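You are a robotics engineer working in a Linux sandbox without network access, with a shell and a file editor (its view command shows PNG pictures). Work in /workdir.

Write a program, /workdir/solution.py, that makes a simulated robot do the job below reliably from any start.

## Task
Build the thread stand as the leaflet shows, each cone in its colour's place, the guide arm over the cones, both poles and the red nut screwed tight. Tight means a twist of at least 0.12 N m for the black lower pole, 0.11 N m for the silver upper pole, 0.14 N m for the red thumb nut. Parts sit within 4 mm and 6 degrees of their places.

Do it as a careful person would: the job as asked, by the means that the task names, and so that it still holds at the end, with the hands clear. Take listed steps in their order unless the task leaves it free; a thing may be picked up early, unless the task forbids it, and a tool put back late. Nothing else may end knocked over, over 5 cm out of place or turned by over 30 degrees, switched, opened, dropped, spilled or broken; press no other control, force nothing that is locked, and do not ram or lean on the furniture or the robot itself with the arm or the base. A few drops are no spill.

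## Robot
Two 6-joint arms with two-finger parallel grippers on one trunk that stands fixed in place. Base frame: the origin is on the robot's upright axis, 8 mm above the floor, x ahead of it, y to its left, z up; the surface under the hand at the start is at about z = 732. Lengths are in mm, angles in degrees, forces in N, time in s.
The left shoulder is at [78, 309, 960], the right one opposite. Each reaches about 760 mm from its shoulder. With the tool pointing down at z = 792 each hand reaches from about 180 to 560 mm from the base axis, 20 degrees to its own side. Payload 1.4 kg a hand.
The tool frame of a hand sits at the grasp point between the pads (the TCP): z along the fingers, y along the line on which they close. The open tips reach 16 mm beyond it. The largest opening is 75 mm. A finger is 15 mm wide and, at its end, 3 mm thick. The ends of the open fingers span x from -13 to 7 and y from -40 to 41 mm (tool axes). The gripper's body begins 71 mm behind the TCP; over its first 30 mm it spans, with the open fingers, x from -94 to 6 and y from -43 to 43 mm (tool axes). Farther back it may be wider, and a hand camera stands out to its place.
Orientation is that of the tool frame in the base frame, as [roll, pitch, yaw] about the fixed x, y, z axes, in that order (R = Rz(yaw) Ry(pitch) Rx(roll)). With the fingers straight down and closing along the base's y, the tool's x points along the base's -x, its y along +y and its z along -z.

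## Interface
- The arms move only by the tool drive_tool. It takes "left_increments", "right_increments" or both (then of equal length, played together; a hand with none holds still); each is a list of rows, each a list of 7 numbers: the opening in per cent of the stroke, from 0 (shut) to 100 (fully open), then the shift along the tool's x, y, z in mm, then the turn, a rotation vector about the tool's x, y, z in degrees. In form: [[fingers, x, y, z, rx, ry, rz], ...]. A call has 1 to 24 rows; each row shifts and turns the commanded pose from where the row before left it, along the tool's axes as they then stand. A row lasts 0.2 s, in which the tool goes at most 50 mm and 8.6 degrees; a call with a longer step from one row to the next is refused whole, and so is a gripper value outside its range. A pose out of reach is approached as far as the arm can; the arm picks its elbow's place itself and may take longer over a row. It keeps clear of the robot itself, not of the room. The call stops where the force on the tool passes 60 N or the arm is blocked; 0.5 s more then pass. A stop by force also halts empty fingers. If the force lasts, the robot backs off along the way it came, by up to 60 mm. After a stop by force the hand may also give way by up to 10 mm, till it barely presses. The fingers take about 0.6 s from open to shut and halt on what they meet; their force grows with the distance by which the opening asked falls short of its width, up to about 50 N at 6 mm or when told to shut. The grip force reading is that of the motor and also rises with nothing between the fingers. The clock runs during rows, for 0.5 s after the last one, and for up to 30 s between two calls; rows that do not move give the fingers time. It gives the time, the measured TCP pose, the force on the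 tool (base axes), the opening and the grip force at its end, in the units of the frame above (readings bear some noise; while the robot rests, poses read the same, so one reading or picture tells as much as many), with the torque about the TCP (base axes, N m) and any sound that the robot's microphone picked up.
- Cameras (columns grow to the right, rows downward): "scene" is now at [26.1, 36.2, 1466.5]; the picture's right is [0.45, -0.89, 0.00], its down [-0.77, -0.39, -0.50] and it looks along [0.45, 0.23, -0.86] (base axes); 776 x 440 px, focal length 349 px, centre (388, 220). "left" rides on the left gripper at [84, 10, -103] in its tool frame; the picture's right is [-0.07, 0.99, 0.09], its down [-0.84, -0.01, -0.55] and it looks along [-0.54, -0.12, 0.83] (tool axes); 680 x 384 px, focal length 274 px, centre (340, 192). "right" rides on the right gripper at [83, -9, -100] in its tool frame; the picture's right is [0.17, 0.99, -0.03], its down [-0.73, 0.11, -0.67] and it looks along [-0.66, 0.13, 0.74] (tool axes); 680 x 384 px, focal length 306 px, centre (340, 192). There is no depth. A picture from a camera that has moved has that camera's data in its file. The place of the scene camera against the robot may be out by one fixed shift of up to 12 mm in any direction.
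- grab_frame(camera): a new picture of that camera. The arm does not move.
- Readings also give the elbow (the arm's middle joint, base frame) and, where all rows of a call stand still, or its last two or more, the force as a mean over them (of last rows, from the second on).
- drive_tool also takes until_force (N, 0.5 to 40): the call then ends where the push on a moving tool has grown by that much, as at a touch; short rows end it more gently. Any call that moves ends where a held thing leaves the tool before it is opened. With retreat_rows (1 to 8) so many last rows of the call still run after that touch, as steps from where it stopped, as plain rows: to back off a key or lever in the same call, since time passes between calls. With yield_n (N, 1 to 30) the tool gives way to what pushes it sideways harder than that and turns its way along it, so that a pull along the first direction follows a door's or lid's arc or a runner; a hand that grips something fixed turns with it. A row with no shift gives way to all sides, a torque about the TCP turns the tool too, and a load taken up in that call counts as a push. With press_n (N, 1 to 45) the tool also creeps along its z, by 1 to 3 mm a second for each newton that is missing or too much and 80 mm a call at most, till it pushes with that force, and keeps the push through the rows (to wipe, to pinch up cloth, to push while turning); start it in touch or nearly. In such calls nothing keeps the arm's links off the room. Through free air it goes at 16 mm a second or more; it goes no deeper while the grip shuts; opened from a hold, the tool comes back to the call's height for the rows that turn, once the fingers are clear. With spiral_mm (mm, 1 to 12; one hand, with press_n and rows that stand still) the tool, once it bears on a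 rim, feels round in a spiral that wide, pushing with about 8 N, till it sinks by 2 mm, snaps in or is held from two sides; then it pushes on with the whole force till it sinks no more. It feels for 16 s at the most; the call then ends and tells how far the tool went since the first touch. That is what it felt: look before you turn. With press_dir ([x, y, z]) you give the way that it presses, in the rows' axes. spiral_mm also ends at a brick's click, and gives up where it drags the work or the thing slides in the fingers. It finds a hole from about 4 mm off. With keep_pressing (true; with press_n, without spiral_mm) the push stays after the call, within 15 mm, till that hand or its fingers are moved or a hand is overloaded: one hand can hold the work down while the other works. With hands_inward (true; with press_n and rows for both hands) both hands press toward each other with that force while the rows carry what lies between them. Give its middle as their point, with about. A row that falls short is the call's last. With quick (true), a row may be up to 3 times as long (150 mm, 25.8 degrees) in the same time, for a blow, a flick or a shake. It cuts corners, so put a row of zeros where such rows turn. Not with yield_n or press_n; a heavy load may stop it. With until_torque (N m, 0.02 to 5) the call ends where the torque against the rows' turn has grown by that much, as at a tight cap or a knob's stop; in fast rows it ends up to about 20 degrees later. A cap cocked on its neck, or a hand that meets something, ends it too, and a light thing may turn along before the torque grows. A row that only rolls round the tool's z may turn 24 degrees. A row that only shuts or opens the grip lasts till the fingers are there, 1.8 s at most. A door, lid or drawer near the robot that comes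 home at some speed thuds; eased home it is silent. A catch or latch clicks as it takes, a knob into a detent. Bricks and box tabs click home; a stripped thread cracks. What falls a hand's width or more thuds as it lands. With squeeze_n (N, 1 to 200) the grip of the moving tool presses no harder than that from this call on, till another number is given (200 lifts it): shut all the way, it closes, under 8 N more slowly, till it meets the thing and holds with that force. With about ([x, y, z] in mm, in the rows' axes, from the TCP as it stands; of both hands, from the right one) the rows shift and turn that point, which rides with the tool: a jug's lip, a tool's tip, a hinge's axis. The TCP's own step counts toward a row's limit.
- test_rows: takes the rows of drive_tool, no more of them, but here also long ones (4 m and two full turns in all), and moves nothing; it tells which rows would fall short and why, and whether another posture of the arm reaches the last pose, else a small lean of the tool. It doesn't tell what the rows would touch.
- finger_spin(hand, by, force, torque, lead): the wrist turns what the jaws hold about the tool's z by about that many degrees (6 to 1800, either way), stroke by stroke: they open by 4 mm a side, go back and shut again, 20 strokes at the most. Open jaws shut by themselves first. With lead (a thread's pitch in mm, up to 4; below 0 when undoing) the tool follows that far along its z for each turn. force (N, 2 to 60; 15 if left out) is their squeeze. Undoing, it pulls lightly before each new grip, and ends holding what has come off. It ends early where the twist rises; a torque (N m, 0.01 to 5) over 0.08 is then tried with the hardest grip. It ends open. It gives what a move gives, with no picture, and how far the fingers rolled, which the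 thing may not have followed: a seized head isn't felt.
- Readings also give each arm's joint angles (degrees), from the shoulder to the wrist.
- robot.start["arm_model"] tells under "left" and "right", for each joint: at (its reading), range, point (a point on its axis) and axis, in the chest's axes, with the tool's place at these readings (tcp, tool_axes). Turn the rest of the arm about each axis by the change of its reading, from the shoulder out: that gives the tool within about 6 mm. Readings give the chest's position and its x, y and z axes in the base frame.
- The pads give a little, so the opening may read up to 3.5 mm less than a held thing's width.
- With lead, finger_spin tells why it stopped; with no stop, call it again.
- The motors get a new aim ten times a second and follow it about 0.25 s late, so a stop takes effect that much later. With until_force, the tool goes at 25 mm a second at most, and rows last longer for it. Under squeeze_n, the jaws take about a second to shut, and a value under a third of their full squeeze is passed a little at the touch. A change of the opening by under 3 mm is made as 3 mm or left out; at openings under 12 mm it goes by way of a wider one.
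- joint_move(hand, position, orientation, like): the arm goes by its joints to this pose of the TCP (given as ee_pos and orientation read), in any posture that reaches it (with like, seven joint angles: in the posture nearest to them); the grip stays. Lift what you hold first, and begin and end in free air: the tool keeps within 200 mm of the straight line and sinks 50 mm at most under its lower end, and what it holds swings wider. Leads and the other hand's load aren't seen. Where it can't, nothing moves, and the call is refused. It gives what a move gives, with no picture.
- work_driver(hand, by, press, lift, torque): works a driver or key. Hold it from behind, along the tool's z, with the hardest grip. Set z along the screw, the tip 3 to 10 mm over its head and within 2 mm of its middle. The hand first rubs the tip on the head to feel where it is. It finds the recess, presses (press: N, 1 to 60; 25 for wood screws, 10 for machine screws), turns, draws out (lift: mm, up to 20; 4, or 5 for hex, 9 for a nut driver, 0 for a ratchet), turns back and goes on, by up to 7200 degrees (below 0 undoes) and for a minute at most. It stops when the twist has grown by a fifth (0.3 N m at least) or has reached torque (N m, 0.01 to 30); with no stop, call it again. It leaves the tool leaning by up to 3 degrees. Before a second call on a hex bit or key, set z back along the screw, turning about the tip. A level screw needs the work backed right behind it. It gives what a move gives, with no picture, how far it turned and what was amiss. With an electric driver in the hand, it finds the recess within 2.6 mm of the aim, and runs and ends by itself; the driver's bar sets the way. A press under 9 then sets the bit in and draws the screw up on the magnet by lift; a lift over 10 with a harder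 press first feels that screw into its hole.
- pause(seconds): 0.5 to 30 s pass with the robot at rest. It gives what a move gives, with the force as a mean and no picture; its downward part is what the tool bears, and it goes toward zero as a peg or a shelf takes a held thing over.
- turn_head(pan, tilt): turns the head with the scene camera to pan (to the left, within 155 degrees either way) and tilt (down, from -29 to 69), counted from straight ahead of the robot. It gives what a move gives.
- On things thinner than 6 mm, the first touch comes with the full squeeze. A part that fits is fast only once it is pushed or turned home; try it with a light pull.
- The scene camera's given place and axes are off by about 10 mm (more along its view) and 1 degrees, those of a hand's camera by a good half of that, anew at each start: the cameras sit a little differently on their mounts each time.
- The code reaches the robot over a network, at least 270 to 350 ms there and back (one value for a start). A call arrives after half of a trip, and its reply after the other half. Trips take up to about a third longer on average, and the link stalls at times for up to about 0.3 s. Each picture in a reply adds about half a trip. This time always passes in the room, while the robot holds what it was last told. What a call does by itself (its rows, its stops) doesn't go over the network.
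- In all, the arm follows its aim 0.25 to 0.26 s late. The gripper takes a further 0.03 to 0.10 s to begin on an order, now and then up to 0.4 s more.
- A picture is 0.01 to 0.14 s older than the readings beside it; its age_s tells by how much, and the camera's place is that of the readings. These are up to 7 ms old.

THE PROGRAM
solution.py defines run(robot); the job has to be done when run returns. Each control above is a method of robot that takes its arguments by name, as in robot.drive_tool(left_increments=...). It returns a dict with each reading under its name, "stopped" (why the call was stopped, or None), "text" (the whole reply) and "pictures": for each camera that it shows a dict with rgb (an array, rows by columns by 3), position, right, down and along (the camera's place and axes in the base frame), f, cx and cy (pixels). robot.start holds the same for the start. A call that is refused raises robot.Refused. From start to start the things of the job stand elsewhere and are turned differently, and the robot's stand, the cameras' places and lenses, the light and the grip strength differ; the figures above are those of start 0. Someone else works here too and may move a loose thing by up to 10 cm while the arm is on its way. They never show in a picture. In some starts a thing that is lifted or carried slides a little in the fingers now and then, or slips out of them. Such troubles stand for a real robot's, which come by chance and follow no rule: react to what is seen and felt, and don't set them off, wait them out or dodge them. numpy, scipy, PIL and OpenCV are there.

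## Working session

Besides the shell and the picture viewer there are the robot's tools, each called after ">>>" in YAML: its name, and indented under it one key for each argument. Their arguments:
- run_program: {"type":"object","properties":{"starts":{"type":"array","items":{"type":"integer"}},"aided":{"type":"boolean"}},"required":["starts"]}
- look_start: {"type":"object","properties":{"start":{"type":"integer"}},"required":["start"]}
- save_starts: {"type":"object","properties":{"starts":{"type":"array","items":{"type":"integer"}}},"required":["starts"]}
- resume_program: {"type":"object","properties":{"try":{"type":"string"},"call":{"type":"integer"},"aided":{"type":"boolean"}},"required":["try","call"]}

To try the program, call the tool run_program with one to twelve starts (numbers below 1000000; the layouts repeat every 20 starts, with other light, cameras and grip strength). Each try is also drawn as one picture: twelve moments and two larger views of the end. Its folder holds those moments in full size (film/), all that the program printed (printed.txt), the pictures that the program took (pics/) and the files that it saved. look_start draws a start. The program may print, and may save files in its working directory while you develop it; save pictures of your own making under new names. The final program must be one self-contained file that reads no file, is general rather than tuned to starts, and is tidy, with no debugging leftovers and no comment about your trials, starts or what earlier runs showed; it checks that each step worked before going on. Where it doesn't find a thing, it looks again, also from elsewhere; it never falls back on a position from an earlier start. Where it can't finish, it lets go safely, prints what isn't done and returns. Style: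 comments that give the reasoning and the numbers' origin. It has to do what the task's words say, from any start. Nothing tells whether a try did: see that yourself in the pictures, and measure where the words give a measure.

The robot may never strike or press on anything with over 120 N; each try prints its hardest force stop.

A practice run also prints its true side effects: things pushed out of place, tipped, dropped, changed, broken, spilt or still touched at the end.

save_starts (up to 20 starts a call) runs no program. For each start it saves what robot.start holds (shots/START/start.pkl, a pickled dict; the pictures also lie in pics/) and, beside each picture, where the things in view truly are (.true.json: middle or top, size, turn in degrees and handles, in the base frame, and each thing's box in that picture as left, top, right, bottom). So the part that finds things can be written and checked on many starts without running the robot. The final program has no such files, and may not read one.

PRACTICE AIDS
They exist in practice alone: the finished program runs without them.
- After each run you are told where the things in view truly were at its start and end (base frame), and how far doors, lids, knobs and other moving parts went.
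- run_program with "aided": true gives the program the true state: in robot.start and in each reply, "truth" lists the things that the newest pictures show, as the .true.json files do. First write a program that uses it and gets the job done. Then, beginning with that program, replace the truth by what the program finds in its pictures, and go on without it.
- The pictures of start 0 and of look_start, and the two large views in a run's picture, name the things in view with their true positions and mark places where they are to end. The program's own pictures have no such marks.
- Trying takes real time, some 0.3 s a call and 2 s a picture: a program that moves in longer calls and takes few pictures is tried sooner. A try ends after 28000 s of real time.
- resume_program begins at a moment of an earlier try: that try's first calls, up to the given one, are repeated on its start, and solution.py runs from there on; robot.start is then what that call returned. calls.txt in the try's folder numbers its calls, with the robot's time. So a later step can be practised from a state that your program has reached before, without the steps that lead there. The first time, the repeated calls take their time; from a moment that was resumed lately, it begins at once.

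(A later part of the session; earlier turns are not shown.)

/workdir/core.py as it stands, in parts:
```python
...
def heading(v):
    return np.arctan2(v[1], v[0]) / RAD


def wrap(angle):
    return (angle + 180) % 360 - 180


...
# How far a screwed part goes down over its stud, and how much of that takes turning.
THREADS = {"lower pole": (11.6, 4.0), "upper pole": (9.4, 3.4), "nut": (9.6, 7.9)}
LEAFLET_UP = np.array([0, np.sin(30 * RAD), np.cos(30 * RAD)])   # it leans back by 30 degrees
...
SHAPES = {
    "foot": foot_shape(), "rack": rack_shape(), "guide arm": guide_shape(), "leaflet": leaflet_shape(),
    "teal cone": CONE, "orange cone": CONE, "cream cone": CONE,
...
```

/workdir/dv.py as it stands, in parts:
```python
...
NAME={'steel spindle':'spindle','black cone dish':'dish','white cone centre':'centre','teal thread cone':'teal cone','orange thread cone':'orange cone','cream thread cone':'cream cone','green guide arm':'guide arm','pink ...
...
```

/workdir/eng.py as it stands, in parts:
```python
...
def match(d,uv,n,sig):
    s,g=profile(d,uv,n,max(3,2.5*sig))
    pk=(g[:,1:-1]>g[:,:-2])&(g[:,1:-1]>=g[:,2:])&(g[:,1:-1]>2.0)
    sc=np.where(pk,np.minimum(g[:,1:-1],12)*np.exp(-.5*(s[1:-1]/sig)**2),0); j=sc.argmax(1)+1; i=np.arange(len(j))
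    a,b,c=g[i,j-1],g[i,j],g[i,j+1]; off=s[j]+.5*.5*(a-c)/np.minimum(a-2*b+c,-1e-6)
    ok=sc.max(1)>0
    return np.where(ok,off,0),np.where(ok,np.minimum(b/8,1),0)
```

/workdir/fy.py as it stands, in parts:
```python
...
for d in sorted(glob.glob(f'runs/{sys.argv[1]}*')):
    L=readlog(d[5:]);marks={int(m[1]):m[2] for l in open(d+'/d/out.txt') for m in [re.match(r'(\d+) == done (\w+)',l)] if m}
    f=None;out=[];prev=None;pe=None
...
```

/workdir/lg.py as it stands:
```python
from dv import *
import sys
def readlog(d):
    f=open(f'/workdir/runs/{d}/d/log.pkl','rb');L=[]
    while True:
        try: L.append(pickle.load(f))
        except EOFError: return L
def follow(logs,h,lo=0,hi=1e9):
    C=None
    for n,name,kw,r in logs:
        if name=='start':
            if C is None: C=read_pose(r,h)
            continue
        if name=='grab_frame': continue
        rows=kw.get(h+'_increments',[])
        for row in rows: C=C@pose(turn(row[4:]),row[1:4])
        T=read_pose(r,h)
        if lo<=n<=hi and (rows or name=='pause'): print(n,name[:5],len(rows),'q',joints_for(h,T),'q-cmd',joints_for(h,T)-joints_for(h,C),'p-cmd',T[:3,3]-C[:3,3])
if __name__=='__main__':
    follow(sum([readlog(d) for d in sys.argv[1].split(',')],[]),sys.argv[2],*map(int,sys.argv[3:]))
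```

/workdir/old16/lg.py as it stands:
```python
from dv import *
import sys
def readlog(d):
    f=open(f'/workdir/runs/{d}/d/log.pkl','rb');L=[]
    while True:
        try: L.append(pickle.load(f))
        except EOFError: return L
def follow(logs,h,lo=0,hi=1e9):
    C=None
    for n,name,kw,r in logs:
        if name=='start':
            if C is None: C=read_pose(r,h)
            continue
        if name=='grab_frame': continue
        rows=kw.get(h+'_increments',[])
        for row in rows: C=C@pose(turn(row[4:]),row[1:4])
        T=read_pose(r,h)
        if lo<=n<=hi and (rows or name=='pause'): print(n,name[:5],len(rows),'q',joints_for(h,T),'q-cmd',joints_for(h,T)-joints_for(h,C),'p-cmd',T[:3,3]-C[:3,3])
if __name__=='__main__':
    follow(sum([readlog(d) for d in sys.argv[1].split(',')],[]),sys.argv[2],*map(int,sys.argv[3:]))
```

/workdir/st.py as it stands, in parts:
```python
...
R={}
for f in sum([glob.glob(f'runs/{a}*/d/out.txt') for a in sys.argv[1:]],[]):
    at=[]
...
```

```bash
cd /workdir && cat > dr.py <<'E'
"""how the guide, the poles and the nut turn while the nut is tightened"""
import sys,re;sys.path[:0]=['/workdir']
from lg import *
for d in sorted(sum([glob.glob(f'runs/{a}*') for a in sys.argv[1:]],[])):
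    L=readlog(d[5:]);marks={m[2]:int(m[1]) for l in open(d+'/d/out.txt') for m in [re.match(r'(\d+) == done (\w+)',l)] if m}
    if '24' not in marks: continue
    K={};out=[];base=None;prev=None
    for n,name,kw,r in L:
        seen=set()
        for t in r.get('truth',[]): K[NAME.get(t['name'])]=t;seen.add(NAME.get(t['name']))
        if marks['23']<=n<=marks['25'] and {'guide arm','nut'}<=seen:
            g=K['guide arm'];fine=heading(np.subtract(g['centre'],K['nut']['centre']))
            cur=np.array([g['yaw'],fine,K['upper pole']['yaw'],K['lower pole']['yaw'],K['foot']['yaw']])
            if base is None: base=cur
            v=wrap(cur-base);gap=K['nut']['centre'][2]-g['centre'][2]
            out.append('%.1f|g%.0f/%.1f u%.0f l%.0f f%.0f'%(gap,*v))
    print(d[5:],'  '.join(out))
print(g)
E
python3 dr.py 027 029
```

```text
027_start129 20.0|g0/0.0 u0 l0 f0  20.0|g0/0.0 u0 l0 f0  20.0|g0/0.0 u0 l0 f0  20.0|g0/0.0 u0 l0 f0  20.0|g0/0.0 u0 l0 f0  20.0|g0/0.0 u0 l0 f0  20.0|g0/0.0 u0 l0 f0  20.0|g0/0.0 u0 l0 f0  20.0|g0/0.0 u0 l0 f0  20.0|g0/0.0 u0 l0 f0  20.0|g0/0.0 u0 l0 f0  20.0|g0/0.0 u0 l0 f0  20.0|g0/0.0 u0 l0 f0  20.0|g0/0.0 u0 l0 f0  20.0|g0/0.0 u0 l0 f0  20.0|g0/0.0 u0 l0 f0  20.0|g0/0.0 u0 l0 f0  20.0|g0/0.0 u0 l0 f0  20.0|g0/0.0 u0 l0 f0  20.0|g0/0.0 u0 l0 f0  20.0|g0/0.0 u0 l0 f0  19.0|g0/0.0 u0 l0 f0  19.0|g0/0.0 u0 l0 f0  19.0|g0/0.0 u0 l0 f0  19.0|g0/0.0 u0 l0 f0  19.0|g0/0.0 u0 l0 f0  19.0|g0/0.0 u0 l0 f0  19.0|g0/0.0 u0 l0 f0  19.0|g-1/0.0 u0 l0 f0  18.0|g-1/0.3 u0 l0 f0  18.0|g-1/0.0 u0 l0 f0  18.0|g-1/0.0 u0 l0 f0  18.0|g-1/0.0 u0 l0 f0  18.0|g-1/0.0 u0 l0 f0  18.0|g-1/0.3 u0 l0 f0  18.0|g-1/0.3 u0 l0 f0  18.0|g-1/0.0 u0 l0 f0  18.0|g-1/0.0 u0 l0 f0  18.0|g-1/0.0 u0 l0 f0  18.0|g-1/0.0 u0 l0 f0  18.0|g-1/0.0 u0 l0 f0  18.0|g-1/0.0 u0 l0 f0  18.0|g-1/0.3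 u0 l0 f0  18.0|g4/5.0 u6 l0 f0  18.0|g4/5.0 u6 l0 f0  18.0|g4/5.0 u6 l0 f0  18.0|g4/5.0 u6 l0 f0  18.0|g4/5.0 u6 l0 f0  18.0|g4/5.0 u6 l0 f0  18.0|g4/5.0 u6 l0 f0  18.0|g0/0.3 u1 l0 f0  18.0|g-1/-1.6 u0 l0 f0  18.0|g-1/0.0 u0 l0 f0  18.0|g-1/0.0 u0 l0 f0  18.0|g-1/0.0 u0 l0 f0  18.0|g-1/0.0 u0 l0 f0  18.0|g-1/0.0 u0 l0 f0  18.0|g-1/0.0 u0 l0 f0
027_start134 20.0|g0/0.0 u0 l0 f0  20.0|g0/0.0 u0 l0 f0  20.0|g0/0.0 u0 l0 f0  20.0|g0/0.0 u0 l0 f0  20.0|g0/0.0 u0 l0 f0  20.0|g0/0.0 u0 l0 f0  20.0|g0/0.0 u0 l0 f0  20.0|g0/0.0 u0 l0 f0  20.0|g0/0.0 u0 l0 f0  20.0|g0/0.0 u0 l0 f0  20.0|g0/1.0 u0 l0 f0  20.0|g0/1.0 u0 l0 f0  20.0|g0/1.0 u0 l0 f0  20.0|g0/1.0 u0 l0 f0  20.0|g0/0.0 u0 l0 f0  20.0|g0/0.0 u0 l0 f0  20.0|g0/0.0 u0 l0 f0  20.0|g0/2.1 u0 l0 f0  20.0|g-1/0.0 u0 l0 f0  20.0|g-1/0.0 u0 l0 f0  20.0|g-1/0.0 u0 l0 f0  20.0|g-1/0.0 u0 l0 f0  20.0|g-1/0.0 u0 l0 f0  20.0|g-1/0.0 u0 l0 f0  20.0|g-1/0.0 u0 l0 f0  20.0|g-1/0.0 u0 l0 f0  18.0|g-1/0.0 u0 l0 f0  18.0|g-1/0.0 u0 l0 f0  18.0|g-1/0.0 u0 l0 f0  18.0|g-1/0.0 u0 l0 f0  18.0|g-1/0.0 u0 l0 f0  18.0|g-1/0.0 u0 l0 f0  18.0|g0/2.1 u1 l0 f0  18.0|g0/0.0 u1 l0 f0  18.0|g0/0.0 u1 l0 f0  18.0|g0/0.0 u1 l0 f0  18.0|g0/0.0 u1 l0 f0  18.0|g0/0.0 u1 l0 f0  18.0|g0/0.0 u1 l0 f0  18.0|g0/1.0 u1 l0 f0  18.0|g3/4.2 u4 l0 f0  18.0|g3/4.2 u4 l0 f0  18.0|g3/4.2 u4 l0 f0  18.0|g3/4.2 u4 l0 f0  18.0|g3/4.2 u4 l0 f0  18.0|g3/3.4 u4 l0 f0  18.0|g-1/-1.2 u-1 l0 f0  18.0|g-1/0.0 u-1 l0 f0  18.0|g-1/0.0 u-1 l0 f0  18.0|g-1/-1.2 u0 l0 f0  18.0|g-1/-1.2 u0 l0 f0  18.0|g-1/-1.2 u0 l0 f0  18.0|g-1/-1.2 u0 l0 f0
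027_start136 19.0|g0/0.0 u0 l0 f0  19.0|g0/0.0 u0 l0 f0  19.0|g0/0.0 u0 l0 f0  19.0|g0/0.0 u0 l0 f0  19.0|g0/0.0 u0 l0 f0  19.0|g0/0.0 u0 l0 f0  19.0|g0/0.0 u0 l0 f0  19.0|g0/0.0 u0 l0 f0  19.0|g0/0.0 u0 l0 f0  19.0|g0/0.0 u0 l0 f0  19.0|g0/0.0 u0 l0 f0  19.0|g0/0.0 u0 l0 f0  19.0|g0/0.0 u0 l0 f0  19.0|g0/0.0 u0 l0 f0  19.0|g0/0.0 u0 l0 f0  19.0|g0/0.0 u0 l0 f0  19.0|g0/0.0 u0 l0 f0  19.0|g0/0.0 u0 l0 f0  19.0|g0/0.0 u0 l0 f0  19.0|g0/0.0 u0 l0 f0  19.0|g-1/0.0 u0 l0 f0  19.0|g-1/0.0 u0 l0 f0  19.0|g-1/0.0 u0 l0 f0  19.0|g-1/0.0 u0 l0 f0  19.0|g-1/0.0 u0 l0 f0  17.0|g-1/0.0 u0 l0 f0  18.0|g-1/0.0 u0 l0 f0  18.0|g-1/0.0 u0 l0 f0  18.0|g-1/0.0 u0 l0 f0  18.0|g-1/0.0 u0 l0 f0  18.0|g-1/0.0 u0 l0 f0  17.0|g0/0.0 u1 l0 f0  17.0|g0/0.0 u1 l0 f0  17.0|g0/0.0 u1 l0 f0  17.0|g0/0.0 u1 l0 f0  17.0|g0/0.0 u1 l0 f0  17.0|g0/0.0 u1 l0 f0  17.0|g0/0.0 u1 l0 f0  17.0|g0/0.0 u1 l0 f0  17.0|g0/0.0 u0 l0 f0  17.0|g-1/0.0 u0 l0 f0  17.0|g-1/0.0 u0 l0 f0  17.0|g-1/0.0 u0 l0 f0  17.0|g-1/0.0 u0 l0 f0  17.0|g-1/0.0 u0 l0 f0  17.0|g-1/0.0 u0 l0 f0  17.0|g-1/-1.6 u0 l0 f0  17.0|g-1/-1.6 u0 l0 f0  17.0|g-1/-1.7 u0 l0 f0  17.0|g-1/-1.7 u0 l0 f0  17.0|g-1/-1.6 u0 l0 f0  17.0|g-1/-1.7 u0 l0 f0  17.0|g-1/-1.6 u0 l0 f0  17.0|g-1/-1.6 u0 l0 f0  17.0|g-1/0.0 u0 l0 f0  17.0|g-1/0.0 u0 l0 f0  17.0|g-1/0.0 u0 l0 f0  17.0|g-1/0.0 u0 l0 f0  17.0|g-1/0.0 u0 l0 f0  17.0|g3/3.2 u4 l0 f0  17.0|g3/3.2 u4 l0 f0  17.0|g3/3.2 u4 l0 f0  17.0|g3/3.2 u4 l0 f0  17.0|g3/3.2 u4 l0 f0  17.0|g3/3.2 u4 l0 f0  17.0|g-1/0.0 u0 l0 f0  17.0|g-1/-1.6 u0 l0 f0  17.0|g-1/0.0 u0 l0 f0  17.0|g-1/0.0 u0 l0 f0  17.0|g-1/0.0 u0 l0 f0  17.0|g-1/-1.6 u0 l0 f0  17.0|g-1/0.0 u0 l0 f0  17.0|g-1/0.0 u0 l0 f0  17.0|g-1/0.0 u0 l0 f0  17.0|g-1/0.0 u0 l0 f0
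027_start137 20.0|g0/0.0 u0 l0 f0  20.0|g0/0.0 u0 l0 f0  20.0|g0/0.0 u0 l0 f0  20.0|g0/0.0 u0 l0 f0  20.0|g0/0.0 u0 l0 f0  20.0|g0/0.0 u0 l0 f0  20.0|g0/0.0 u0 l0 f0  20.0|g0/-1.5 u0 l0 f0  20.0|g0/-1.5 u0 l0 f0  20.0|g0/-1.5 u0 l0 f0  20.0|g0/-1.5 u0 l0 f0  20.0|g0/0.0 u0 l0 f0  20.0|g0/0.0 u0 l0 f0  20.0|g0/0.0 u0 l0 f0  20.0|g0/0.0 u0 l0 f0  20.0|g0/-1.6 u0 l0 f0  20.0|g0/0.0 u0 l0 f0  20.0|g0/0.0 u0 l0 f0  20.0|g0/0.0 u0 l0 f0  20.0|g0/0.0 u0 l0 f0  20.0|g0/0.0 u0 l0 f0  20.0|g-1/-1.5 u0 l0 f0  20.0|g-1/-1.5 u0 l0 f0  19.0|g0/0.0 u0 l0 f0  19.0|g0/0.0 u0 l0 f0  19.0|g0/0.0 u0 l0 f0  19.0|g0/0.0 u0 l0 f0  19.0|g-1/0.0 u0 l0 f0  19.0|g-1/-1.5 u0 l0 f0  19.0|g-1/0.0 u0 l0 f0  19.0|g-1/0.0 u0 l0 f0  19.0|g-1/0.0 u0 l0 f0  19.0|g-1/0.0 u0 l0 f0  19.0|g-1/0.0 u0 l0 f0  18.0|g-1/-1.5 u0 l0 f0  18.0|g-1/0.0 u0 l0 f0  18.0|g-1/0.0 u0 l0 f0  18.0|g-1/0.0 u0 l0 f0  18.0|g-1/0.0 u0 l0 f0  18.0|g-1/0.0 u0 l0 f0  17.0|g0/0.0 u2 l-1 f-1  17.0|g0/1.5 u2 l-1 f-1  17.0|g0/1.5 u2 l-1 f-1  17.0|g0/1.5 u2 l-1 f-1  17.0|g0/1.5 u2 l-1 f-1  17.0|g0/1.5 u2 l-1 f-1  18.0|g0/1.5 u2 l-1 f-1  18.0|g1/1.6 u2 l-1 f-1  17.0|g1/1.5 u2 l-1 f-1  17.0|g1/1.5 u2 l-1 f-1  17.0|g1/1.5 u2 l-1 f-1  17.0|g1/1.5 u2 l-1 f-1  17.0|g1/1.5 u2 l-1 f-1  17.0|g1/1.5 u2 l-1 f-1  17.0|g-2/-1.5 u-1 l-1 f-1  17.0|g-2/-1.5 u-1 l-1 f-1  17.0|g-2/-1.6 u-1 l-1 f-1  17.0|g-2/-1.6 u-1 l-1 f-1  17.0|g-2/-1.5 u-1 l-1 f-1  17.0|g-2/-1.5 u-1 l-1 f-1  17.0|g-2/-1.6 u-1 l-1 f-1  17.0|g-2/-1.5 u-1 l-1 f-1  17.0|g-2/-1.5 u0 l-1 f-1  17.0|g-2/-1.5 u0 l-1 f-1  17.0|g-2/-1.5 u0 l-1 f-1  17.0|g-2/-1.5 u0 l-1 f-1  17.0|g-2/-1.5 u0 l-1 f-1  18.0|g3/3.2 u4 l-1 f-1  18.0|g3/3.1 u4 l-1 f-1  18.0|g3/3.1 u4 l-1 f-1  18.0|g3/3.1 u4 l-1 f-1  18.0|g3/3.1 u4 l-1 f-1  18.0|g3/3.1 u4 l-1 f-1  18.0|g3/3.1 u4 l-1 f-1  18.0|g3/3.1 u4 l-1 f-1  18.0|g3/3.1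 u4 l-1 f-1  18.0|g3/3.2 u4 l-1 f-1  17.0|g-1/-1.6 u0 l-1 f-1  17.0|g-2/-1.5 u-1 l-1 f-1  17.0|g-2/-1.5 u-1 l-1 f-1  17.0|g-2/-1.5 u0 l-1 f-1  17.0|g-2/-1.5 u0 l-1 f-1  17.0|g-2/-1.5 u0 l-1 f-1  17.0|g-2/-1.5 u0 l-1 f-1
027_start200 20.0|g0/0.0 u0 l0 f0  20.0|g0/0.0 u0 l0 f0  20.0|g0/0.0 u0 l0 f0  20.0|g0/0.0 u0 l0 f0  20.0|g0/0.0 u0 l0 f0  20.0|g0/0.0 u0 l0 f0  20.0|g0/0.0 u0 l0 f0  20.0|g0/0.0 u0 l0 f0  20.0|g0/0.0 u0 l0 f0  20.0|g0/0.0 u0 l0 f0  20.0|g0/0.0 u0 l0 f0  20.0|g0/0.0 u0 l0 f0  20.0|g0/0.0 u0 l0 f0  20.0|g0/0.0 u0 l0 f0  20.0|g0/2.1 u0 l0 f0  20.0|g0/2.1 u0 l0 f0  20.0|g0/2.1 u0 l0 f0  20.0|g0/0.8 u0 l0 f0  20.0|g0/0.0 u0 l0 f0  20.0|g0/0.0 u0 l0 f0  20.0|g0/0.0 u0 l0 f0  20.0|g0/0.0 u0 l0 f0  20.0|g0/0.0 u0 l0 f0  20.0|g0/0.0 u0 l0 f0  18.0|g0/0.0 u0 l0 f0  18.0|g0/0.0 u0 l0 f0  18.0|g0/0.0 u0 l0 f0  18.0|g0/0.0 u0 l0 f0  18.0|g0/0.0 u0 l0 f0  18.0|g-1/0.0 u0 l0 f0  18.0|g-1/0.8 u0 l0 f0  18.0|g-1/0.0 u0 l0 f0  18.0|g-1/0.0 u0 l0 f0  18.0|g-1/0.0 u0 l0 f0  18.0|g-1/0.0 u0 l0 f0  18.0|g-1/0.0 u0 l0 f0  18.0|g-1/-1.4 u0 l0 f0  18.0|g-1/0.0 u0 l0 f0  18.0|g-1/0.0 u0 l0 f0  18.0|g-1/0.0 u0 l0 f0  18.0|g-1/0.0 u0 l0 f0  18.0|g-1/0.0 u0 l0 f0  18.0|g-1/-1.4 u0 l0 f0  18.0|g-1/0.8 u0 l0 f0  18.0|g-1/0.0 u0 l0 f0  18.0|g-1/0.0 u0 l0 f0  18.0|g-1/0.0 u0 l0 f0  18.0|g-1/0.0 u0 l0 f0  18.0|g-1/0.0 u0 l0 f0  18.0|g-1/0.0 u0 l0 f0  18.0|g-1/0.0 u0 l0 f0  18.0|g-2/-1.4 u-1 l0 f0  18.0|g-2/-2.1 u-1 l0 f0  18.0|g-2/-2.1 u-1 l0 f0  18.0|g-2/-0.7 u-1 l0 f0  18.0|g-2/-0.7 u-1 l-1 f0  18.0|g-2/-1.4 u-1 l0 f0  18.0|g-2/-1.4 u-1 l0 f0  18.0|g-2/-1.4 u-1 l0 f0  18.0|g-2/-1.4 u-1 l0 f0
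027_start202 20.0|g0/0.0 u0 l0 f0  20.0|g0/0.0 u0 l0 f0  20.0|g0/0.0 u0 l0 f0  20.0|g0/0.0 u0 l0 f0  20.0|g0/0.0 u0 l0 f0  20.0|g0/0.0 u0 l0 f0  20.0|g0/0.0 u0 l0 f0  20.0|g0/0.0 u0 l0 f0  20.0|g0/0.0 u0 l0 f0  20.0|g0/0.0 u0 l0 f0  20.0|g0/0.0 u0 l0 f0  20.0|g0/0.0 u0 l0 f0  20.0|g0/0.0 u0 l0 f0  18.0|g0/0.0 u0 l0 f0  18.0|g0/-1.6 u0 l0 f0  18.0|g0/-1.6 u0 l0 f0  18.0|g0/-1.6 u0 l0 f0  18.0|g0/-1.6 u0 l0 f0  18.0|g0/-1.6 u0 l0 f0  18.0|g0/-1.5 u0 l0 f0  17.0|g-1/0.0 u0 l0 f0  17.0|g-1/-1.6 u0 l0 f0  17.0|g-1/-1.6 u0 l0 f0  17.0|g-1/-1.6 u0 l0 f0  17.0|g-1/-1.6 u0 l0 f0  17.0|g-1/0.0 u0 l0 f0  17.0|g0/1.6 u0 l1 f0  17.0|g0/0.0 u0 l1 f0  17.0|g0/0.0 u0 l1 f0  17.0|g0/0.0 u0 l1 f0  17.0|g0/0.0 u0 l1 f0  17.0|g0/0.0 u0 l1 f0  17.0|g4/3.2 u5 l4 f0  17.0|g4/3.2 u4 l4 f0  17.0|g4/3.2 u4 l4 f0  17.0|g4/3.2 u4 l4 f0  17.0|g4/3.2 u4 l4 f0  17.0|g4/3.2 u4 l4 f0  17.0|g0/0.0 u0 l0 f0  17.0|g-1/0.0 u-1 l0 f0  17.0|g-1/-1.6 u-1 l0 f0  17.0|g-1/-1.5 u-1 l0 f0  17.0|g-1/-1.5 u-1 l0 f0  17.0|g-1/-1.5 u-1 l0 f0  17.0|g-1/-1.5 u-1 l0 f0
027_start204 20.0|g0/0.0 u0 l0 f0  20.0|g0/0.0 u0 l0 f0  20.0|g0/0.0 u0 l0 f0  20.0|g0/0.0 u0 l0 f0  20.0|g0/0.0 u0 l0 f0  20.0|g0/0.0 u0 l0 f0  20.0|g0/0.0 u0 l0 f0  20.0|g0/0.0 u0 l0 f0  20.0|g0/0.0 u0 l0 f0  20.0|g0/0.0 u0 l0 f0  20.0|g0/0.0 u0 l0 f0  20.0|g0/0.0 u0 l0 f0  20.0|g0/0.0 u0 l0 f0  20.0|g0/0.0 u0 l0 f0  20.0|g0/0.0 u0 l0 f0  20.0|g0/0.4 u0 l0 f0  19.0|g0/0.0 u0 l0 f0  19.0|g0/0.0 u0 l0 f0  19.0|g0/0.0 u0 l0 f0  19.0|g0/0.0 u0 l0 f0  19.0|g0/0.0 u0 l0 f0  19.0|g0/0.0 u0 l0 f0  19.0|g0/0.0 u0 l0 f0  19.0|g0/-1.1 u0 l0 f0  19.0|g0/0.0 u0 l0 f0  19.0|g0/0.0 u0 l0 f0  19.0|g0/0.0 u0 l0 f0  19.0|g0/0.0 u0 l0 f0  19.0|g0/0.0 u0 l0 f0  19.0|g0/-1.1 u0 l0 f0  19.0|g0/-1.1 u0 l0 f0  19.0|g0/0.0 u0 l0 f0  19.0|g0/0.0 u0 l0 f0  19.0|g0/0.0 u0 l0 f0  19.0|g0/0.0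 u0 l0 f0  19.0|g0/0.0 u0 l0 f0  19.0|g0/-1.5 u0 l0 f0  17.0|g-1/-1.1 u0 l0 f0  17.0|g-1/-3.1 u0 l0 f0  17.0|g-1/-3.1 u0 l0 f0  17.0|g-1/-3.1 u0 l0 f0  17.0|g-1/-3.1 u0 l0 f0  17.0|g-1/-3.1 u0 l0 f0  17.0|g-1/-1.1 u0 l0 f0  17.0|g0/-1.1 u1 l0 f0  17.0|g0/-1.5 u1 l0 f0  17.0|g0/-1.5 u1 l0 f0  17.0|g0/-1.5 u1 l0 f0  17.0|g0/-1.5 u1 l0 f0  17.0|g0/-1.5 u1 l0 f0  17.0|g0/-1.1 u1 l0 f0  17.0|g1/2.0 u2 l0 f0  17.0|g1/0.0 u2 l0 f0  17.0|g1/0.0 u2 l0 f0  17.0|g1/0.0 u2 l0 f0  17.0|g1/0.0 u2 l0 f0  17.0|g1/0.4 u2 l0 f0  17.0|g-1/-1.5 u0 l0 f0  17.0|g-1/-2.7 u0 l0 f0  17.0|g-1/-1.5 u0 l0 f0  17.0|g-1/-1.5 u0 l0 f0  17.0|g-1/-1.5 u0 l0 f0  17.0|g-1/-1.1 u0 l0 f0  17.0|g-1/-1.1 u0 l0 f0  17.0|g-1/-2.7 u0 l0 f0  17.0|g-1/-3.1 u0 l0 f0  17.0|g-1/-3.1 u0 l0 f0  17.0|g-1/-3.1 u0 l0 f0  17.0|g-1/-3.1 u0 l0 f0
027_start7 21.0|g0/0.0 u0 l0 f0  21.0|g0/0.0 u0 l0 f0  21.0|g0/0.0 u0 l0 f0  21.0|g0/0.0 u0 l0 f0  21.0|g0/0.0 u0 l0 f0  21.0|g0/0.0 u0 l0 f0  21.0|g0/0.0 u0 l0 f0  21.0|g0/0.0 u0 l0 f0  21.0|g0/0.0 u0 l0 f0  21.0|g0/0.0 u0 l0 f0  21.0|g0/0.0 u0 l0 f0  21.0|g0/0.0 u0 l0 f0  21.0|g0/-0.2 u0 l0 f0  21.0|g0/1.0 u0 l0 f0  21.0|g0/0.0 u0 l0 f0  21.0|g0/1.0 u0 l0 f0  21.0|g0/1.0 u0 l0 f0  21.0|g0/1.0 u0 l0 f0  21.0|g0/1.0 u0 l0 f0  21.0|g0/1.0 u0 l0 f0  21.0|g1/1.0 u0 l0 f0  20.0|g1/1.0 u0 l0 f0  20.0|g1/1.0 u0 l0 f0  20.0|g1/1.0 u0 l0 f0  20.0|g1/1.0 u0 l0 f0  20.0|g1/1.0 u0 l0 f0  20.0|g1/1.0 u0 l0 f0  20.0|g1/1.0 u0 l0 f0  20.0|g1/1.0 u0 l0 f0  20.0|g1/1.0 u0 l0 f0  20.0|g1/1.0 u0 l0 f0  20.0|g1/1.0 u0 l0 f0  20.0|g1/1.0 u0 l0 f0  20.0|g0/0.0 u0 l0 f0  20.0|g0/1.0 u0 l0 f0  20.0|g0/1.0 u0 l0 f0  20.0|g0/1.0 u0 l0 f0  20.0|g0/1.0 u0 l0 f0  20.0|g0/0.0 u0 l0 f0  18.0|g0/0.0 u0 l0 f0  18.0|g0/1.0 u0 l0 f0  18.0|g0/1.0 u0 l0 f0  18.0|g0/1.0 u0 l0 f0  18.0|g0/1.0 u0 l0 f0  18.0|g0/1.0 u0 l0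 f0  18.0|g0/-0.2 u0 l0 f0  18.0|g0/1.0 u0 l0 f0  18.0|g0/1.0 u0 l0 f0  18.0|g0/1.0 u0 l0 f0  18.0|g0/1.0 u0 l0 f0  18.0|g0/-0.2 u0 l0 f0  18.0|g1/1.0 u1 l2 f0  18.0|g1/1.0 u1 l2 f0  18.0|g1/1.0 u1 l2 f0  18.0|g1/1.0 u1 l2 f0  18.0|g1/1.0 u1 l2 f0  18.0|g1/1.0 u1 l2 f0  18.0|g1/2.0 u1 l2 f0  18.0|g-1/-1.2 u-1 l-1 f0  18.0|g-1/-1.2 u-1 l-1 f0  18.0|g-1/-0.2 u-1 l-1 f0  18.0|g-1/-1.2 u-1 l-1 f0  18.0|g-1/-1.2 u-1 l-1 f0  18.0|g-1/-1.2 u-1 l-1 f0  18.0|g-1/-1.2 u-1 l-1 f0
029_start307 18.0|g0/0.0 u0 l0 f0  18.0|g0/0.0 u0 l0 f0  18.0|g0/0.0 u0 l0 f0  18.0|g0/0.0 u0 l0 f0  18.0|g0/0.0 u0 l0 f0  18.0|g0/0.0 u0 l0 f0  18.0|g0/0.0 u0 l0 f0  18.0|g0/0.0 u0 l0 f0  18.0|g0/0.0 u0 l0 f0  18.0|g0/0.0 u0 l0 f0  18.0|g0/0.0 u0 l0 f0  18.0|g0/-2.1 u0 l0 f0  18.0|g0/-1.0 u0 l0 f0  18.0|g0/-1.0 u0 l0 f0  18.0|g1/0.0 u1 l0 f0  18.0|g1/-1.0 u1 l0 f0  18.0|g1/-1.0 u1 l0 f0  18.0|g1/-1.0 u1 l0 f0  18.0|g1/-1.0 u1 l0 f0  18.0|g1/0.0 u1 l0 f0  18.0|g5/4.3 u5 l0 f0  18.0|g5/3.2 u5 l0 f0  18.0|g5/3.2 u5 l0 f0  18.0|g5/3.2 u5 l0 f0  18.0|g5/3.2 u5 l0 f0  18.0|g5/3.2 u5 l0 f0  18.0|g5/3.2 u5 l0 f0  18.0|g1/0.0 u1 l0 f0  18.0|g0/-1.2 u0 l0 f0  18.0|g0/-2.1 u0 l0 f0  18.0|g0/-2.1 u0 l0 f0  18.0|g0/-2.1 u0 l0 f0  18.0|g0/-2.1 u0 l0 f0  18.0|g0/-2.1 u0 l0 f0
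029_start309 19.0|g0/0.0 u0 l0 f0  19.0|g0/0.0 u0 l0 f0  19.0|g0/0.0 u0 l0 f0  19.0|g0/0.0 u0 l0 f0  19.0|g0/0.0 u0 l0 f0  19.0|g0/0.0 u0 l0 f0  19.0|g0/0.0 u0 l0 f0  19.0|g0/0.0 u0 l0 f0  19.0|g0/0.0 u0 l0 f0  19.0|g0/-1.6 u0 l0 f0  19.0|g0/0.0 u0 l0 f0  19.0|g0/0.0 u0 l0 f0  19.0|g0/0.0 u0 l0 f0  19.0|g0/0.0 u0 l0 f0  19.0|g0/0.0 u0 l0 f0  19.0|g0/0.0 u0 l0 f0  19.0|g0/0.0 u0 l0 f0  19.0|g0/0.0 u0 l0 f0  19.0|g0/0.0 u0 l0 f0  18.0|g-1/-1.6 u0 l0 f0  18.0|g-1/0.0 u0 l0 f0  18.0|g-1/0.0 u0 l0 f0  18.0|g-1/0.0 u0 l0 f0  18.0|g-1/0.0 u0 l0 f0  18.0|g-1/0.0 u0 l0 f0  18.0|g0/1.6 u2 l0 f0  18.0|g0/1.6 u2 l0 f0  18.0|g0/1.6 u2 l0 f0  18.0|g0/1.6 u2 l0 f0  18.0|g0/1.6 u2 l0 f0  18.0|g0/1.6 u2 l0 f0  18.0|g0/1.6 u2 l0 f0  18.0|g0/1.6 u2 l0 f0  18.0|g1/0.0 u2 l0 f0  18.0|g4/4.8 u5 l0 f0  18.0|g4/4.8 u5 l0 f0  18.0|g4/4.8 u5 l0 f0  18.0|g4/4.8 u5 l0 f0  18.0|g4/4.8 u5 l0 f0  18.0|g4/4.8 u5 l0 f0  18.0|g-1/0.0 u0 l0 f0  18.0|g-1/-1.7 u0 l0 f0  18.0|g-1/-1.6 u0 l0 f0  18.0|g-1/-1.6 u0 l0 f0  18.0|g-1/0.0 u0 l0 f0  18.0|g-1/0.0 u0 l0 f0  18.0|g-1/0.0 u0 l0 f0  18.0|g-1/0.0 u0 l0 f0  18.0|g-1/0.0 u0 l0 f0
029_start313 20.0|g0/0.0 u0 l0 f0  20.0|g0/0.0 u0 l0 f0  20.0|g0/0.0 u0 l0 f0  20.0|g0/0.0 u0 l0 f0  20.0|g0/0.0 u0 l0 f0  20.0|g0/0.0 u0 l0 f0  20.0|g0/0.0 u0 l0 f0  20.0|g0/0.0 u0 l0 f0  20.0|g0/0.0 u0 l0 f0  20.0|g0/0.0 u0 l0 f0  20.0|g0/0.0 u0 l0 f0  20.0|g0/0.0 u0 l0 f0  20.0|g0/0.0 u0 l0 f0  20.0|g0/0.0 u0 l0 f0  20.0|g0/0.0 u0 l0 f0  20.0|g0/0.0 u0 l0 f0  20.0|g0/0.0 u0 l0 f0  20.0|g0/0.0 u0 l0 f0  20.0|g0/0.0 u0 l0 f0  20.0|g0/0.0 u0 l0 f0  20.0|g0/-1.4 u0 l0 f0  20.0|g-1/-1.4 u0 l0 f0  20.0|g-1/0.0 u0 l0 f0  20.0|g-1/0.0 u0 l0 f0  20.0|g-1/0.0 u0 l0 f0  20.0|g-1/0.0 u0 l0 f0  20.0|g-1/-1.4 u0 l0 f0  18.0|g-1/-2.1 u0 l0 f0  19.0|g-1/-1.4 u0 l0 f0  19.0|g-1/-1.4 u0 l0 f0  19.0|g-1/-1.4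 u0 l0 f0  19.0|g-1/-2.1 u0 l0 f0  18.0|g-1/-2.1 u0 l0 f0  18.0|g-1/-1.4 u0 l0 f0  18.0|g-1/-1.4 u0 l0 f0  18.0|g-1/-1.4 u0 l0 f0  18.0|g-1/-1.4 u0 l0 f0  18.0|g-1/-1.4 u0 l0 f0  18.0|g-1/-1.4 u0 l0 f0  18.0|g0/0.0 u1 l0 f0  18.0|g0/0.0 u1 l0 f0  18.0|g0/0.0 u1 l0 f0  18.0|g0/0.0 u1 l0 f0  18.0|g0/0.0 u1 l0 f0  18.0|g0/0.0 u1 l0 f0  18.0|g0/-1.4 u1 l0 f0  18.0|g-2/-2.1 u-1 l0 f0  18.0|g-2/-1.4 u-1 l0 f0  18.0|g-2/-2.1 u0 l0 f0  18.0|g-2/-2.1 u0 l0 f0  18.0|g-2/-2.1 u0 l0 f0  18.0|g-2/-2.1 u0 l0 f0
029_start314 21.0|g0/0.0 u0 l0 f0  21.0|g0/0.0 u0 l0 f0  21.0|g0/0.0 u0 l0 f0  21.0|g0/0.0 u0 l0 f0  21.0|g0/0.0 u0 l0 f0  21.0|g0/0.0 u0 l0 f0  21.0|g0/0.0 u0 l0 f0  21.0|g0/0.0 u0 l0 f0  21.0|g0/0.0 u0 l0 f0  21.0|g0/0.0 u0 l0 f0  21.0|g0/0.0 u0 l0 f0  20.0|g0/0.0 u0 l0 f0  20.0|g0/0.0 u0 l0 f0  20.0|g0/0.0 u0 l0 f0  20.0|g0/0.0 u0 l0 f0  20.0|g0/0.0 u0 l0 f0  20.0|g0/0.0 u0 l0 f0  20.0|g0/0.0 u0 l0 f0  20.0|g0/0.0 u0 l0 f0  20.0|g0/0.0 u0 l0 f0  20.0|g0/0.0 u0 l0 f0  20.0|g0/0.0 u0 l0 f0  20.0|g0/0.0 u0 l0 f0  20.0|g0/0.0 u0 l0 f0  20.0|g0/0.0 u0 l0 f0  20.0|g0/0.0 u0 l0 f0  20.0|g0/0.0 u0 l0 f0  20.0|g0/0.0 u0 l0 f0  20.0|g-1/0.0 u0 l0 f0  18.0|g-2/-1.0 u-1 l-1 f-1  19.0|g-2/-2.1 u-1 l-1 f-1  19.0|g-2/-2.1 u-1 l-1 f-1  19.0|g-2/-2.1 u-1 l-1 f-1  19.0|g-2/-2.1 u-1 l-1 f-1  19.0|g-2/-2.1 u-1 l-1 f-1  19.0|g-2/-2.1 u-1 l-1 f-1  19.0|g-2/-1.2 u-1 l-1 f-1  18.0|g-3/-3.2 u-2 l-1 f-1  18.0|g-3/-2.1 u-1 l-1 f-1  18.0|g-3/-2.1 u-1 l-1 f-1  18.0|g-3/-2.1 u-1 l-1 f-1  18.0|g-3/-2.1 u-1 l-1 f-1  18.0|g-3/-2.1 u-1 l-1 f-1  18.0|g-3/-2.1 u-1 l-1 f-1  18.0|g-3/-2.1 u-1 l-1 f-1  18.0|g-3/-2.1 u-1 l-1 f-1  18.0|g-3/-2.1 u-2 l-1 f-1  18.0|g23/24.1 u24 l-1 f-1  18.0|g27/27.1 u28 l-1 f-1  18.0|g27/27.1 u28 l-1 f-1  18.0|g27/27.1 u28 l-1 f-1  18.0|g27/27.1 u28 l-1 f-1  18.0|g27/27.1 u28 l-1 f-1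  18.0|g27/28.9 u28 l-1 f-1  18.0|g22/22.6 u24 l-1 f-1  18.0|g17/17.8 u19 l-1 f-1  18.0|g13/12.4 u14 l-1 f-1  18.0|g8/8.9 u9 l-1 f-1  18.0|g3/3.4 u5 l-1 f-1  18.0|g-2/-1.0 u0 l-1 f-1  18.0|g-3/-3.2 u-2 l-1 f-1  18.0|g-3/-2.1 u-2 l-1 f-1  18.0|g-3/-2.1 u-2 l-1 f-1  18.0|g-3/-2.1 u-2 l-1 f-1  18.0|g-3/-2.1 u-2 l-1 f-1  18.0|g-3/-2.1 u-2 l-1 f-1  18.0|g-3/-2.1 u-2 l-1 f-1  18.0|g-3/-2.1 u-2 l-1 f-1  18.0|g-3/-2.1 u-2 l-1 f-1  18.0|g-3/-2.1 u-2 l-1 f-1  18.0|g-3/-3.2 u-2 l-1 f-1  18.0|g-1/0.0 u1 l-1 f-1  18.0|g-1/0.0 u1 l-1 f-1  18.0|g-1/0.0 u1 l-1 f-1  18.0|g-1/0.0 u1 l-1 f-1  18.0|g-1/0.0 u1 l-1 f-1  18.0|g-1/0.0 u1 l-1 f-1  18.0|g-1/1.2 u1 l-1 f-1  18.0|g-3/-2.1 u-2 l-1 f-1  18.0|g-3/-2.1 u-2 l-1 f-1  18.0|g-3/-2.1 u-2 l-1 f-1  18.0|g-3/-2.1 u-2 l-1 f-1  18.0|g-3/-2.1 u-2 l-1 f-1  18.0|g-3/-2.1 u-2 l-1 f-1
029_start316 19.0|g0/0.0 u0 l0 f0  19.0|g0/0.0 u0 l0 f0  19.0|g0/0.0 u0 l0 f0  19.0|g0/0.0 u0 l0 f0  19.0|g0/0.0 u0 l0 f0  19.0|g0/0.0 u0 l0 f0  19.0|g0/0.0 u0 l0 f0  19.0|g0/-1.5 u0 l0 f0  19.0|g0/-1.5 u0 l0 f0  19.0|g0/-1.5 u0 l0 f0  19.0|g0/-1.6 u0 l0 f0  19.0|g0/-1.6 u0 l0 f0  19.0|g0/-1.6 u0 l0 f0  19.0|g0/-1.6 u0 l0 f0  19.0|g0/-1.6 u0 l0 f0  19.0|g0/-1.5 u0 l0 f0  17.0|g-1/-1.6 u0 l0 f0  18.0|g-1/-1.6 u0 l0 f0  18.0|g-1/-1.6 u0 l0 f0  18.0|g-1/-1.6 u0 l0 f0  18.0|g-1/-1.6 u0 l0 f0  18.0|g-1/-1.6 u0 l0 f0  17.0|g-1/-1.6 u0 l0 f0  17.0|g-1/-1.6 u0 l0 f0  17.0|g-1/-1.6 u0 l0 f0  17.0|g-1/-1.6 u0 l0 f0  17.0|g-1/-1.6 u0 l0 f0  17.0|g-1/-1.6 u0 l0 f0  17.0|g-1/-1.6 u0 l0 f0  17.0|g-1/-1.6 u0 l0 f0  17.0|g-1/-1.6 u0 l0 f0  17.0|g1/-1.6 u1 l0 f0  17.0|g1/0.0 u1 l0 f0  17.0|g1/0.0 u1 l0 f0  17.0|g1/0.0 u1 l0 f0  17.0|g1/0.0 u1 l0 f0  17.0|g1/0.0 u1 l0 f0  17.0|g1/0.0 u1 l0 f0  17.0|g-1/-1.6 u-1 l0 f0  17.0|g-1/-1.6 u-1 l0 f0  17.0|g-1/-1.6 u-1 l0 f0  17.0|g-1/-1.6 u0 l0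 f0  17.0|g-1/-1.6 u0 l0 f0  17.0|g-1/-1.6 u0 l0 f0  17.0|g-1/-1.6 u0 l0 f0
029_start317 20.0|g0/0.0 u0 l0 f0  20.0|g0/0.0 u0 l0 f0  20.0|g0/0.0 u0 l0 f0  20.0|g0/0.0 u0 l0 f0  20.0|g0/0.0 u0 l0 f0  20.0|g0/0.0 u0 l0 f0  20.0|g0/0.0 u0 l0 f0  20.0|g0/0.0 u0 l0 f0  20.0|g0/0.0 u0 l0 f0  20.0|g0/0.0 u0 l0 f0  20.0|g0/0.0 u0 l0 f0  20.0|g0/0.0 u0 l0 f0  20.0|g0/0.0 u0 l0 f0  20.0|g0/0.0 u0 l0 f0  20.0|g-1/0.0 u0 l0 f0  20.0|g-1/0.0 u0 l0 f0  20.0|g-1/0.0 u0 l0 f0  20.0|g-1/0.0 u0 l0 f0  20.0|g-1/0.0 u0 l0 f0  20.0|g-1/0.0 u0 l0 f0  20.0|g-1/0.0 u0 l0 f0  20.0|g-1/0.0 u0 l0 f0  19.0|g-1/0.0 u0 l0 f0  19.0|g-1/0.0 u0 l0 f0  19.0|g-1/0.0 u0 l0 f0  19.0|g-1/0.0 u0 l0 f0  19.0|g-1/0.0 u0 l0 f0  19.0|g-1/0.0 u0 l0 f0  19.0|g-1/0.0 u0 l0 f0  19.0|g-1/0.0 u0 l0 f0  19.0|g-1/0.0 u0 l0 f0  19.0|g-1/0.0 u0 l0 f0  19.0|g-1/0.0 u0 l0 f0  19.0|g-1/0.0 u0 l0 f0  19.0|g-1/0.0 u0 l0 f0  19.0|g-1/-1.5 u0 l0 f0  18.0|g-1/-1.5 u0 l0 f0  18.0|g-1/0.0 u0 l0 f0  18.0|g-1/0.0 u0 l0 f0  18.0|g-1/0.0 u0 l0 f0  18.0|g-1/0.0 u0 l0 f0  18.0|g0/0.0 u1 l0 f0  17.0|g-1/0.0 u0 l0 f0  17.0|g-1/0.0 u0 l0 f0  17.0|g-1/0.0 u0 l0 f0  17.0|g-1/0.0 u0 l0 f0  17.0|g-1/0.0 u0 l0 f0  17.0|g0/0.0 u1 l0 f0  18.0|g4/6.1 u5 l0 f0  18.0|g4/6.4 u5 l0 f0  18.0|g4/6.4 u5 l0 f0  18.0|g4/6.4 u5 l0 f0  18.0|g4/6.4 u5 l0 f0  18.0|g4/6.4 u5 l0 f0  18.0|g4/6.4 u5 l0 f0  18.0|g4/6.4 u5 l0 f0  18.0|g4/6.4 u5 l0 f0  18.0|g4/4.8 u5 l0 f0  17.0|g0/0.0 u1 l0 f0  17.0|g-2/0.0 u-1 l0 f0  17.0|g-2/0.0 u-1 l0 f0  17.0|g-2/0.0 u-1 l0 f0  17.0|g-2/0.0 u-1 l0 f0  17.0|g-2/-1.5 u-1 l0 f0  17.0|g-2/-1.5 u-1 l0 f0  17.0|g-2/0.0 u0 l0 f0  17.0|g-2/0.0 u0 l0 f0  17.0|g-2/0.0 u0 l0 f0  17.0|g-2/0.0 u0 l0 f0
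029_start318 19.0|g0/0.0 u0 l0 f0  19.0|g0/0.0 u0 l0 f0  19.0|g0/0.0 u0 l0 f0  19.0|g0/0.0 u0 l0 f0  19.0|g0/0.0 u0 l0 f0  19.0|g0/0.0 u0 l0 f0  19.0|g0/0.0 u0 l0 f0  19.0|g0/-0.3 u0 l0 f0  19.0|g0/0.0 u0 l0 f0  19.0|g0/0.0 u0 l0 f0  19.0|g0/0.0 u0 l0 f0  18.0|g-1/0.0 u0 l0 f0  18.0|g-1/0.0 u0 l0 f0  18.0|g-1/0.0 u0 l0 f0  18.0|g-1/0.0 u0 l0 f0  18.0|g-1/0.0 u0 l0 f0  18.0|g-1/-1.6 u0 l0 f0  18.0|g-1/0.0 u0 l0 f0  18.0|g-1/0.0 u0 l0 f0  18.0|g-1/0.0 u0 l0 f0  18.0|g-1/0.0 u0 l0 f0  18.0|g-1/0.0 u0 l0 f0  18.0|g-1/0.0 u1 l0 f0  18.0|g-1/0.0 u1 l0 f0  18.0|g-1/0.0 u1 l0 f0  18.0|g-1/0.0 u1 l0 f0  18.0|g-1/0.0 u1 l0 f0  18.0|g-1/0.0 u1 l0 f0  18.0|g-1/0.0 u1 l0 f0  18.0|g-1/0.0 u1 l0 f0  18.0|g-1/0.0 u1 l0 f0  18.0|g-1/0.0 u1 l0 f0  18.0|g-1/0.0 u1 l0 f0  18.0|g-1/0.0 u1 l0 f0  18.0|g-1/-0.3 u1 l0 f0  18.0|g-2/-1.6 u0 l0 f0  18.0|g-2/-1.6 u0 l0 f0  18.0|g-2/-1.6 u0 l0 f0  18.0|g-2/-1.6 u0 l0 f0  18.0|g-2/-1.6 u0 l0 f0  18.0|g-2/-1.6 u0 l0 f0  18.0|g-2/-1.6 u0 l0 f0
029_start319 19.0|g0/0.0 u0 l0 f0  19.0|g0/0.0 u0 l0 f0  19.0|g0/0.0 u0 l0 f0  19.0|g0/0.0 u0 l0 f0  19.0|g0/0.0 u0 l0 f0  19.0|g0/0.0 u0 l0 f0  19.0|g0/0.0 u0 l0 f0  19.0|g0/1.1 u0 l0 f0  19.0|g0/1.1 u0 l0 f0  19.0|g0/1.1 u0 l0 f0  18.0|g0/0.0 u0 l0 f0  18.0|g0/0.0 u0 l0 f0  18.0|g0/0.0 u0 l0 f0  18.0|g0/0.0 u0 l0 f0  18.0|g0/0.0 u0 l0 f0  18.0|g0/0.0 u0 l0 f0  18.0|g0/0.0 u0 l0 f0  18.0|g0/0.0 u0 l0 f0  18.0|g0/0.0 u0 l0 f0  18.0|g0/0.0 u0 l0 f0  18.0|g0/0.0 u0 l0 f0  18.0|g0/0.0 u0 l0 f0  18.0|g0/0.0 u0 l0 f0  18.0|g0/-1.1 u0 l0 f0  18.0|g0/0.0 u1 l0 f0  18.0|g0/0.0 u1 l0 f0  18.0|g0/0.0 u1 l0 f0  18.0|g0/0.0 u1 l0 f0  18.0|g0/0.0 u1 l0 f0  18.0|g0/1.1 u1 l0 f0  18.0|g-3/-3.3 u-2 l0 f0  18.0|g-3/-3.3 u-2 l0 f0  18.0|g-3/-3.3 u-2 l0 f0  18.0|g-3/-3.3 u-2 l0 f0  18.0|g-3/-3.3 u-2 l0 f0  18.0|g-3/-3.3 u-2 l0 f0  18.0|g-3/-3.3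 u-2 l0 f0  18.0|g-3/-3.3 u-2 l0 f0
029_start320 20.0|g0/0.0 u0 l0 f0  20.0|g0/0.0 u0 l0 f0  20.0|g0/0.0 u0 l0 f0  20.0|g0/0.0 u0 l0 f0  20.0|g0/0.0 u0 l0 f0  20.0|g0/0.0 u0 l0 f0  20.0|g0/0.0 u0 l0 f0  20.0|g0/0.0 u0 l0 f0  20.0|g0/-0.8 u0 l0 f0  20.0|g0/-0.8 u0 l0 f0  19.0|g0/0.0 u0 l0 f0  19.0|g0/0.0 u0 l0 f0  19.0|g0/0.0 u0 l0 f0  19.0|g0/0.0 u0 l0 f0  19.0|g0/0.0 u0 l0 f0  19.0|g0/0.0 u0 l0 f0  19.0|g0/0.0 u0 l0 f0  18.0|g-1/-1.4 u0 l0 f0  18.0|g-1/-1.4 u0 l0 f0  18.0|g-1/-1.4 u0 l0 f0  18.0|g-1/-1.4 u0 l0 f0  18.0|g-1/-1.4 u0 l0 f0  18.0|g-1/-2.1 u0 l0 f0  18.0|g-2/-3.5 u-1 l0 f0  18.0|g-2/-2.1 u-1 l0 f0  18.0|g-2/-2.1 u-1 l0 f0  18.0|g-2/-2.1 u-1 l0 f0  18.0|g-2/-2.1 u-1 l0 f0  18.0|g-2/-2.1 u-1 l0 f0  18.0|g0/0.0 u2 l0 f0  18.0|g0/0.0 u2 l0 f0  18.0|g0/0.0 u2 l0 f0  18.0|g0/0.0 u2 l0 f0  18.0|g0/0.0 u2 l0 f0  18.0|g0/0.0 u2 l0 f0  18.0|g-2/-3.5 u-1 l0 f0  18.0|g-2/-3.5 u-1 l0 f0  18.0|g-2/-3.5 u-1 l0 f0  18.0|g-2/-2.1 u-1 l0 f0  18.0|g-2/-3.5 u-1 l0 f0  18.0|g-2/-2.1 u-1 l0 f0  18.0|g-3/-3.5 u-1 l-1 f0  18.0|g-2/-2.1 u-1 l-1 f0  18.0|g-2/-2.1 u-1 l0 f0  18.0|g-2/-2.1 u-1 l0 f0  18.0|g-2/-2.1 u-1 l0 f0  18.0|g-2/-2.1 u-1 l0 f0
{'name': 'green guide arm', 'centre': [537.0, 182.0, 990.0], 'size': [195.0, 95.0, 19.0], 'yaw': -61.0, 'tilt': 0, 'foot_top_z': [981.0, 1000.0]}
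```

```bash
cd /workdir && cat > dr.py <<'E'
"""pole headings against the foot: at the last tightening step, after letting go, at the end of each later step"""
import sys,re;sys.path[:0]=['/workdir']
from lg import *
for d in sorted(sum([glob.glob(f'runs/{a}*') for a in sys.argv[1:]],[])):
    L=readlog(d[5:]);txt=open(d+'/d/out.txt').read()
    marks={int(m[1]):m[2] for m in re.finditer(r'(\d+) == done (\w+)',txt)};fin={int(m[1]) for m in re.finditer(r'(\d+)  final',txt)}
    K={};out=[];base=None;prev=None
    n19=[n for n,m in marks.items() if m=='19'][0];f19=max(n for n in fin if n<n19)
    for n,name,kw,r in L:
        for t in r.get('truth',[]): K[NAME.get(t['name'])]=t
        if n>=f19 and (n in marks or n in fin):
            cur=np.array([K['upper pole']['yaw']-K['lower pole']['yaw'],K['lower pole']['yaw']-K['foot']['yaw']])
            if base is None: base=cur
            v='%d,%d'%tuple(wrap(cur-base))
            if v!=prev or n in fin: out.append(marks.get(n,'F')+':'+v)
            prev=v
    print(d[5:],' '.join(out))
E
python3 dr.py 027 029
```

```text
027_start129 F:0,0 F:0,0 F:0,0
027_start134 F:0,0 19:1,0 F:0,0 24:1,0 F:0,0 29:1,0
027_start136 F:0,0 F:0,0 F:0,0 F:0,0 F:0,0
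027_start137 F:0,0 F:0,0 F:0,0 24:1,0 F:0,0 F:0,0 29:1,0
027_start200 F:0,0 21:1,0 F:1,-1 24:0,0 F:1,-1 29:0,0
027_start202 F:0,0 21:1,0 F:0,0 F:0,0
027_start204 F:0,0 F:0,0 28:3,0 F:0,0
027_start7 F:0,0 21:0,1 F:0,0 F:0,0
029_start307 F:0,0 F:0,0 26:30,0 27:2,0 F:0,0 F:0,0
029_start309 F:0,0 F:0,0 26:30,0 end:18,0
029_start313 F:0,0 19:1,0 F:0,0 24:1,0 26:30,0
029_start314 F:0,0 22:0,1 F:-1,1 F:-1,1 26:28,1
029_start315 F:0,0 19:1,0 21:9,0
029_start316 F:0,0 22:1,0 F:0,0 24:1,0 26:30,0 27:5,0 F:0,0 F:0,0 31:1,0 F:0,0 F:0,0
029_start317 F:0,0 19:1,0 F:0,0 24:1,0 26:30,0 27:1,0 F:0,0 28:1,0 F:0,0 33:1,0
029_start318 F:0,0 F:0,0 26:30,0 27:2,0 F:0,0 F:0,0
029_start319 F:0,0 21:2,0 F:0,0 26:29,0 27:5,0 F:-1,0 28:0,0 30:29,0 31:5,0 F:-1,0 32:0,0
029_start320 F:0,0 21:2,0 22:1,0 F:1,-1 24:0,0 26:29,0
```

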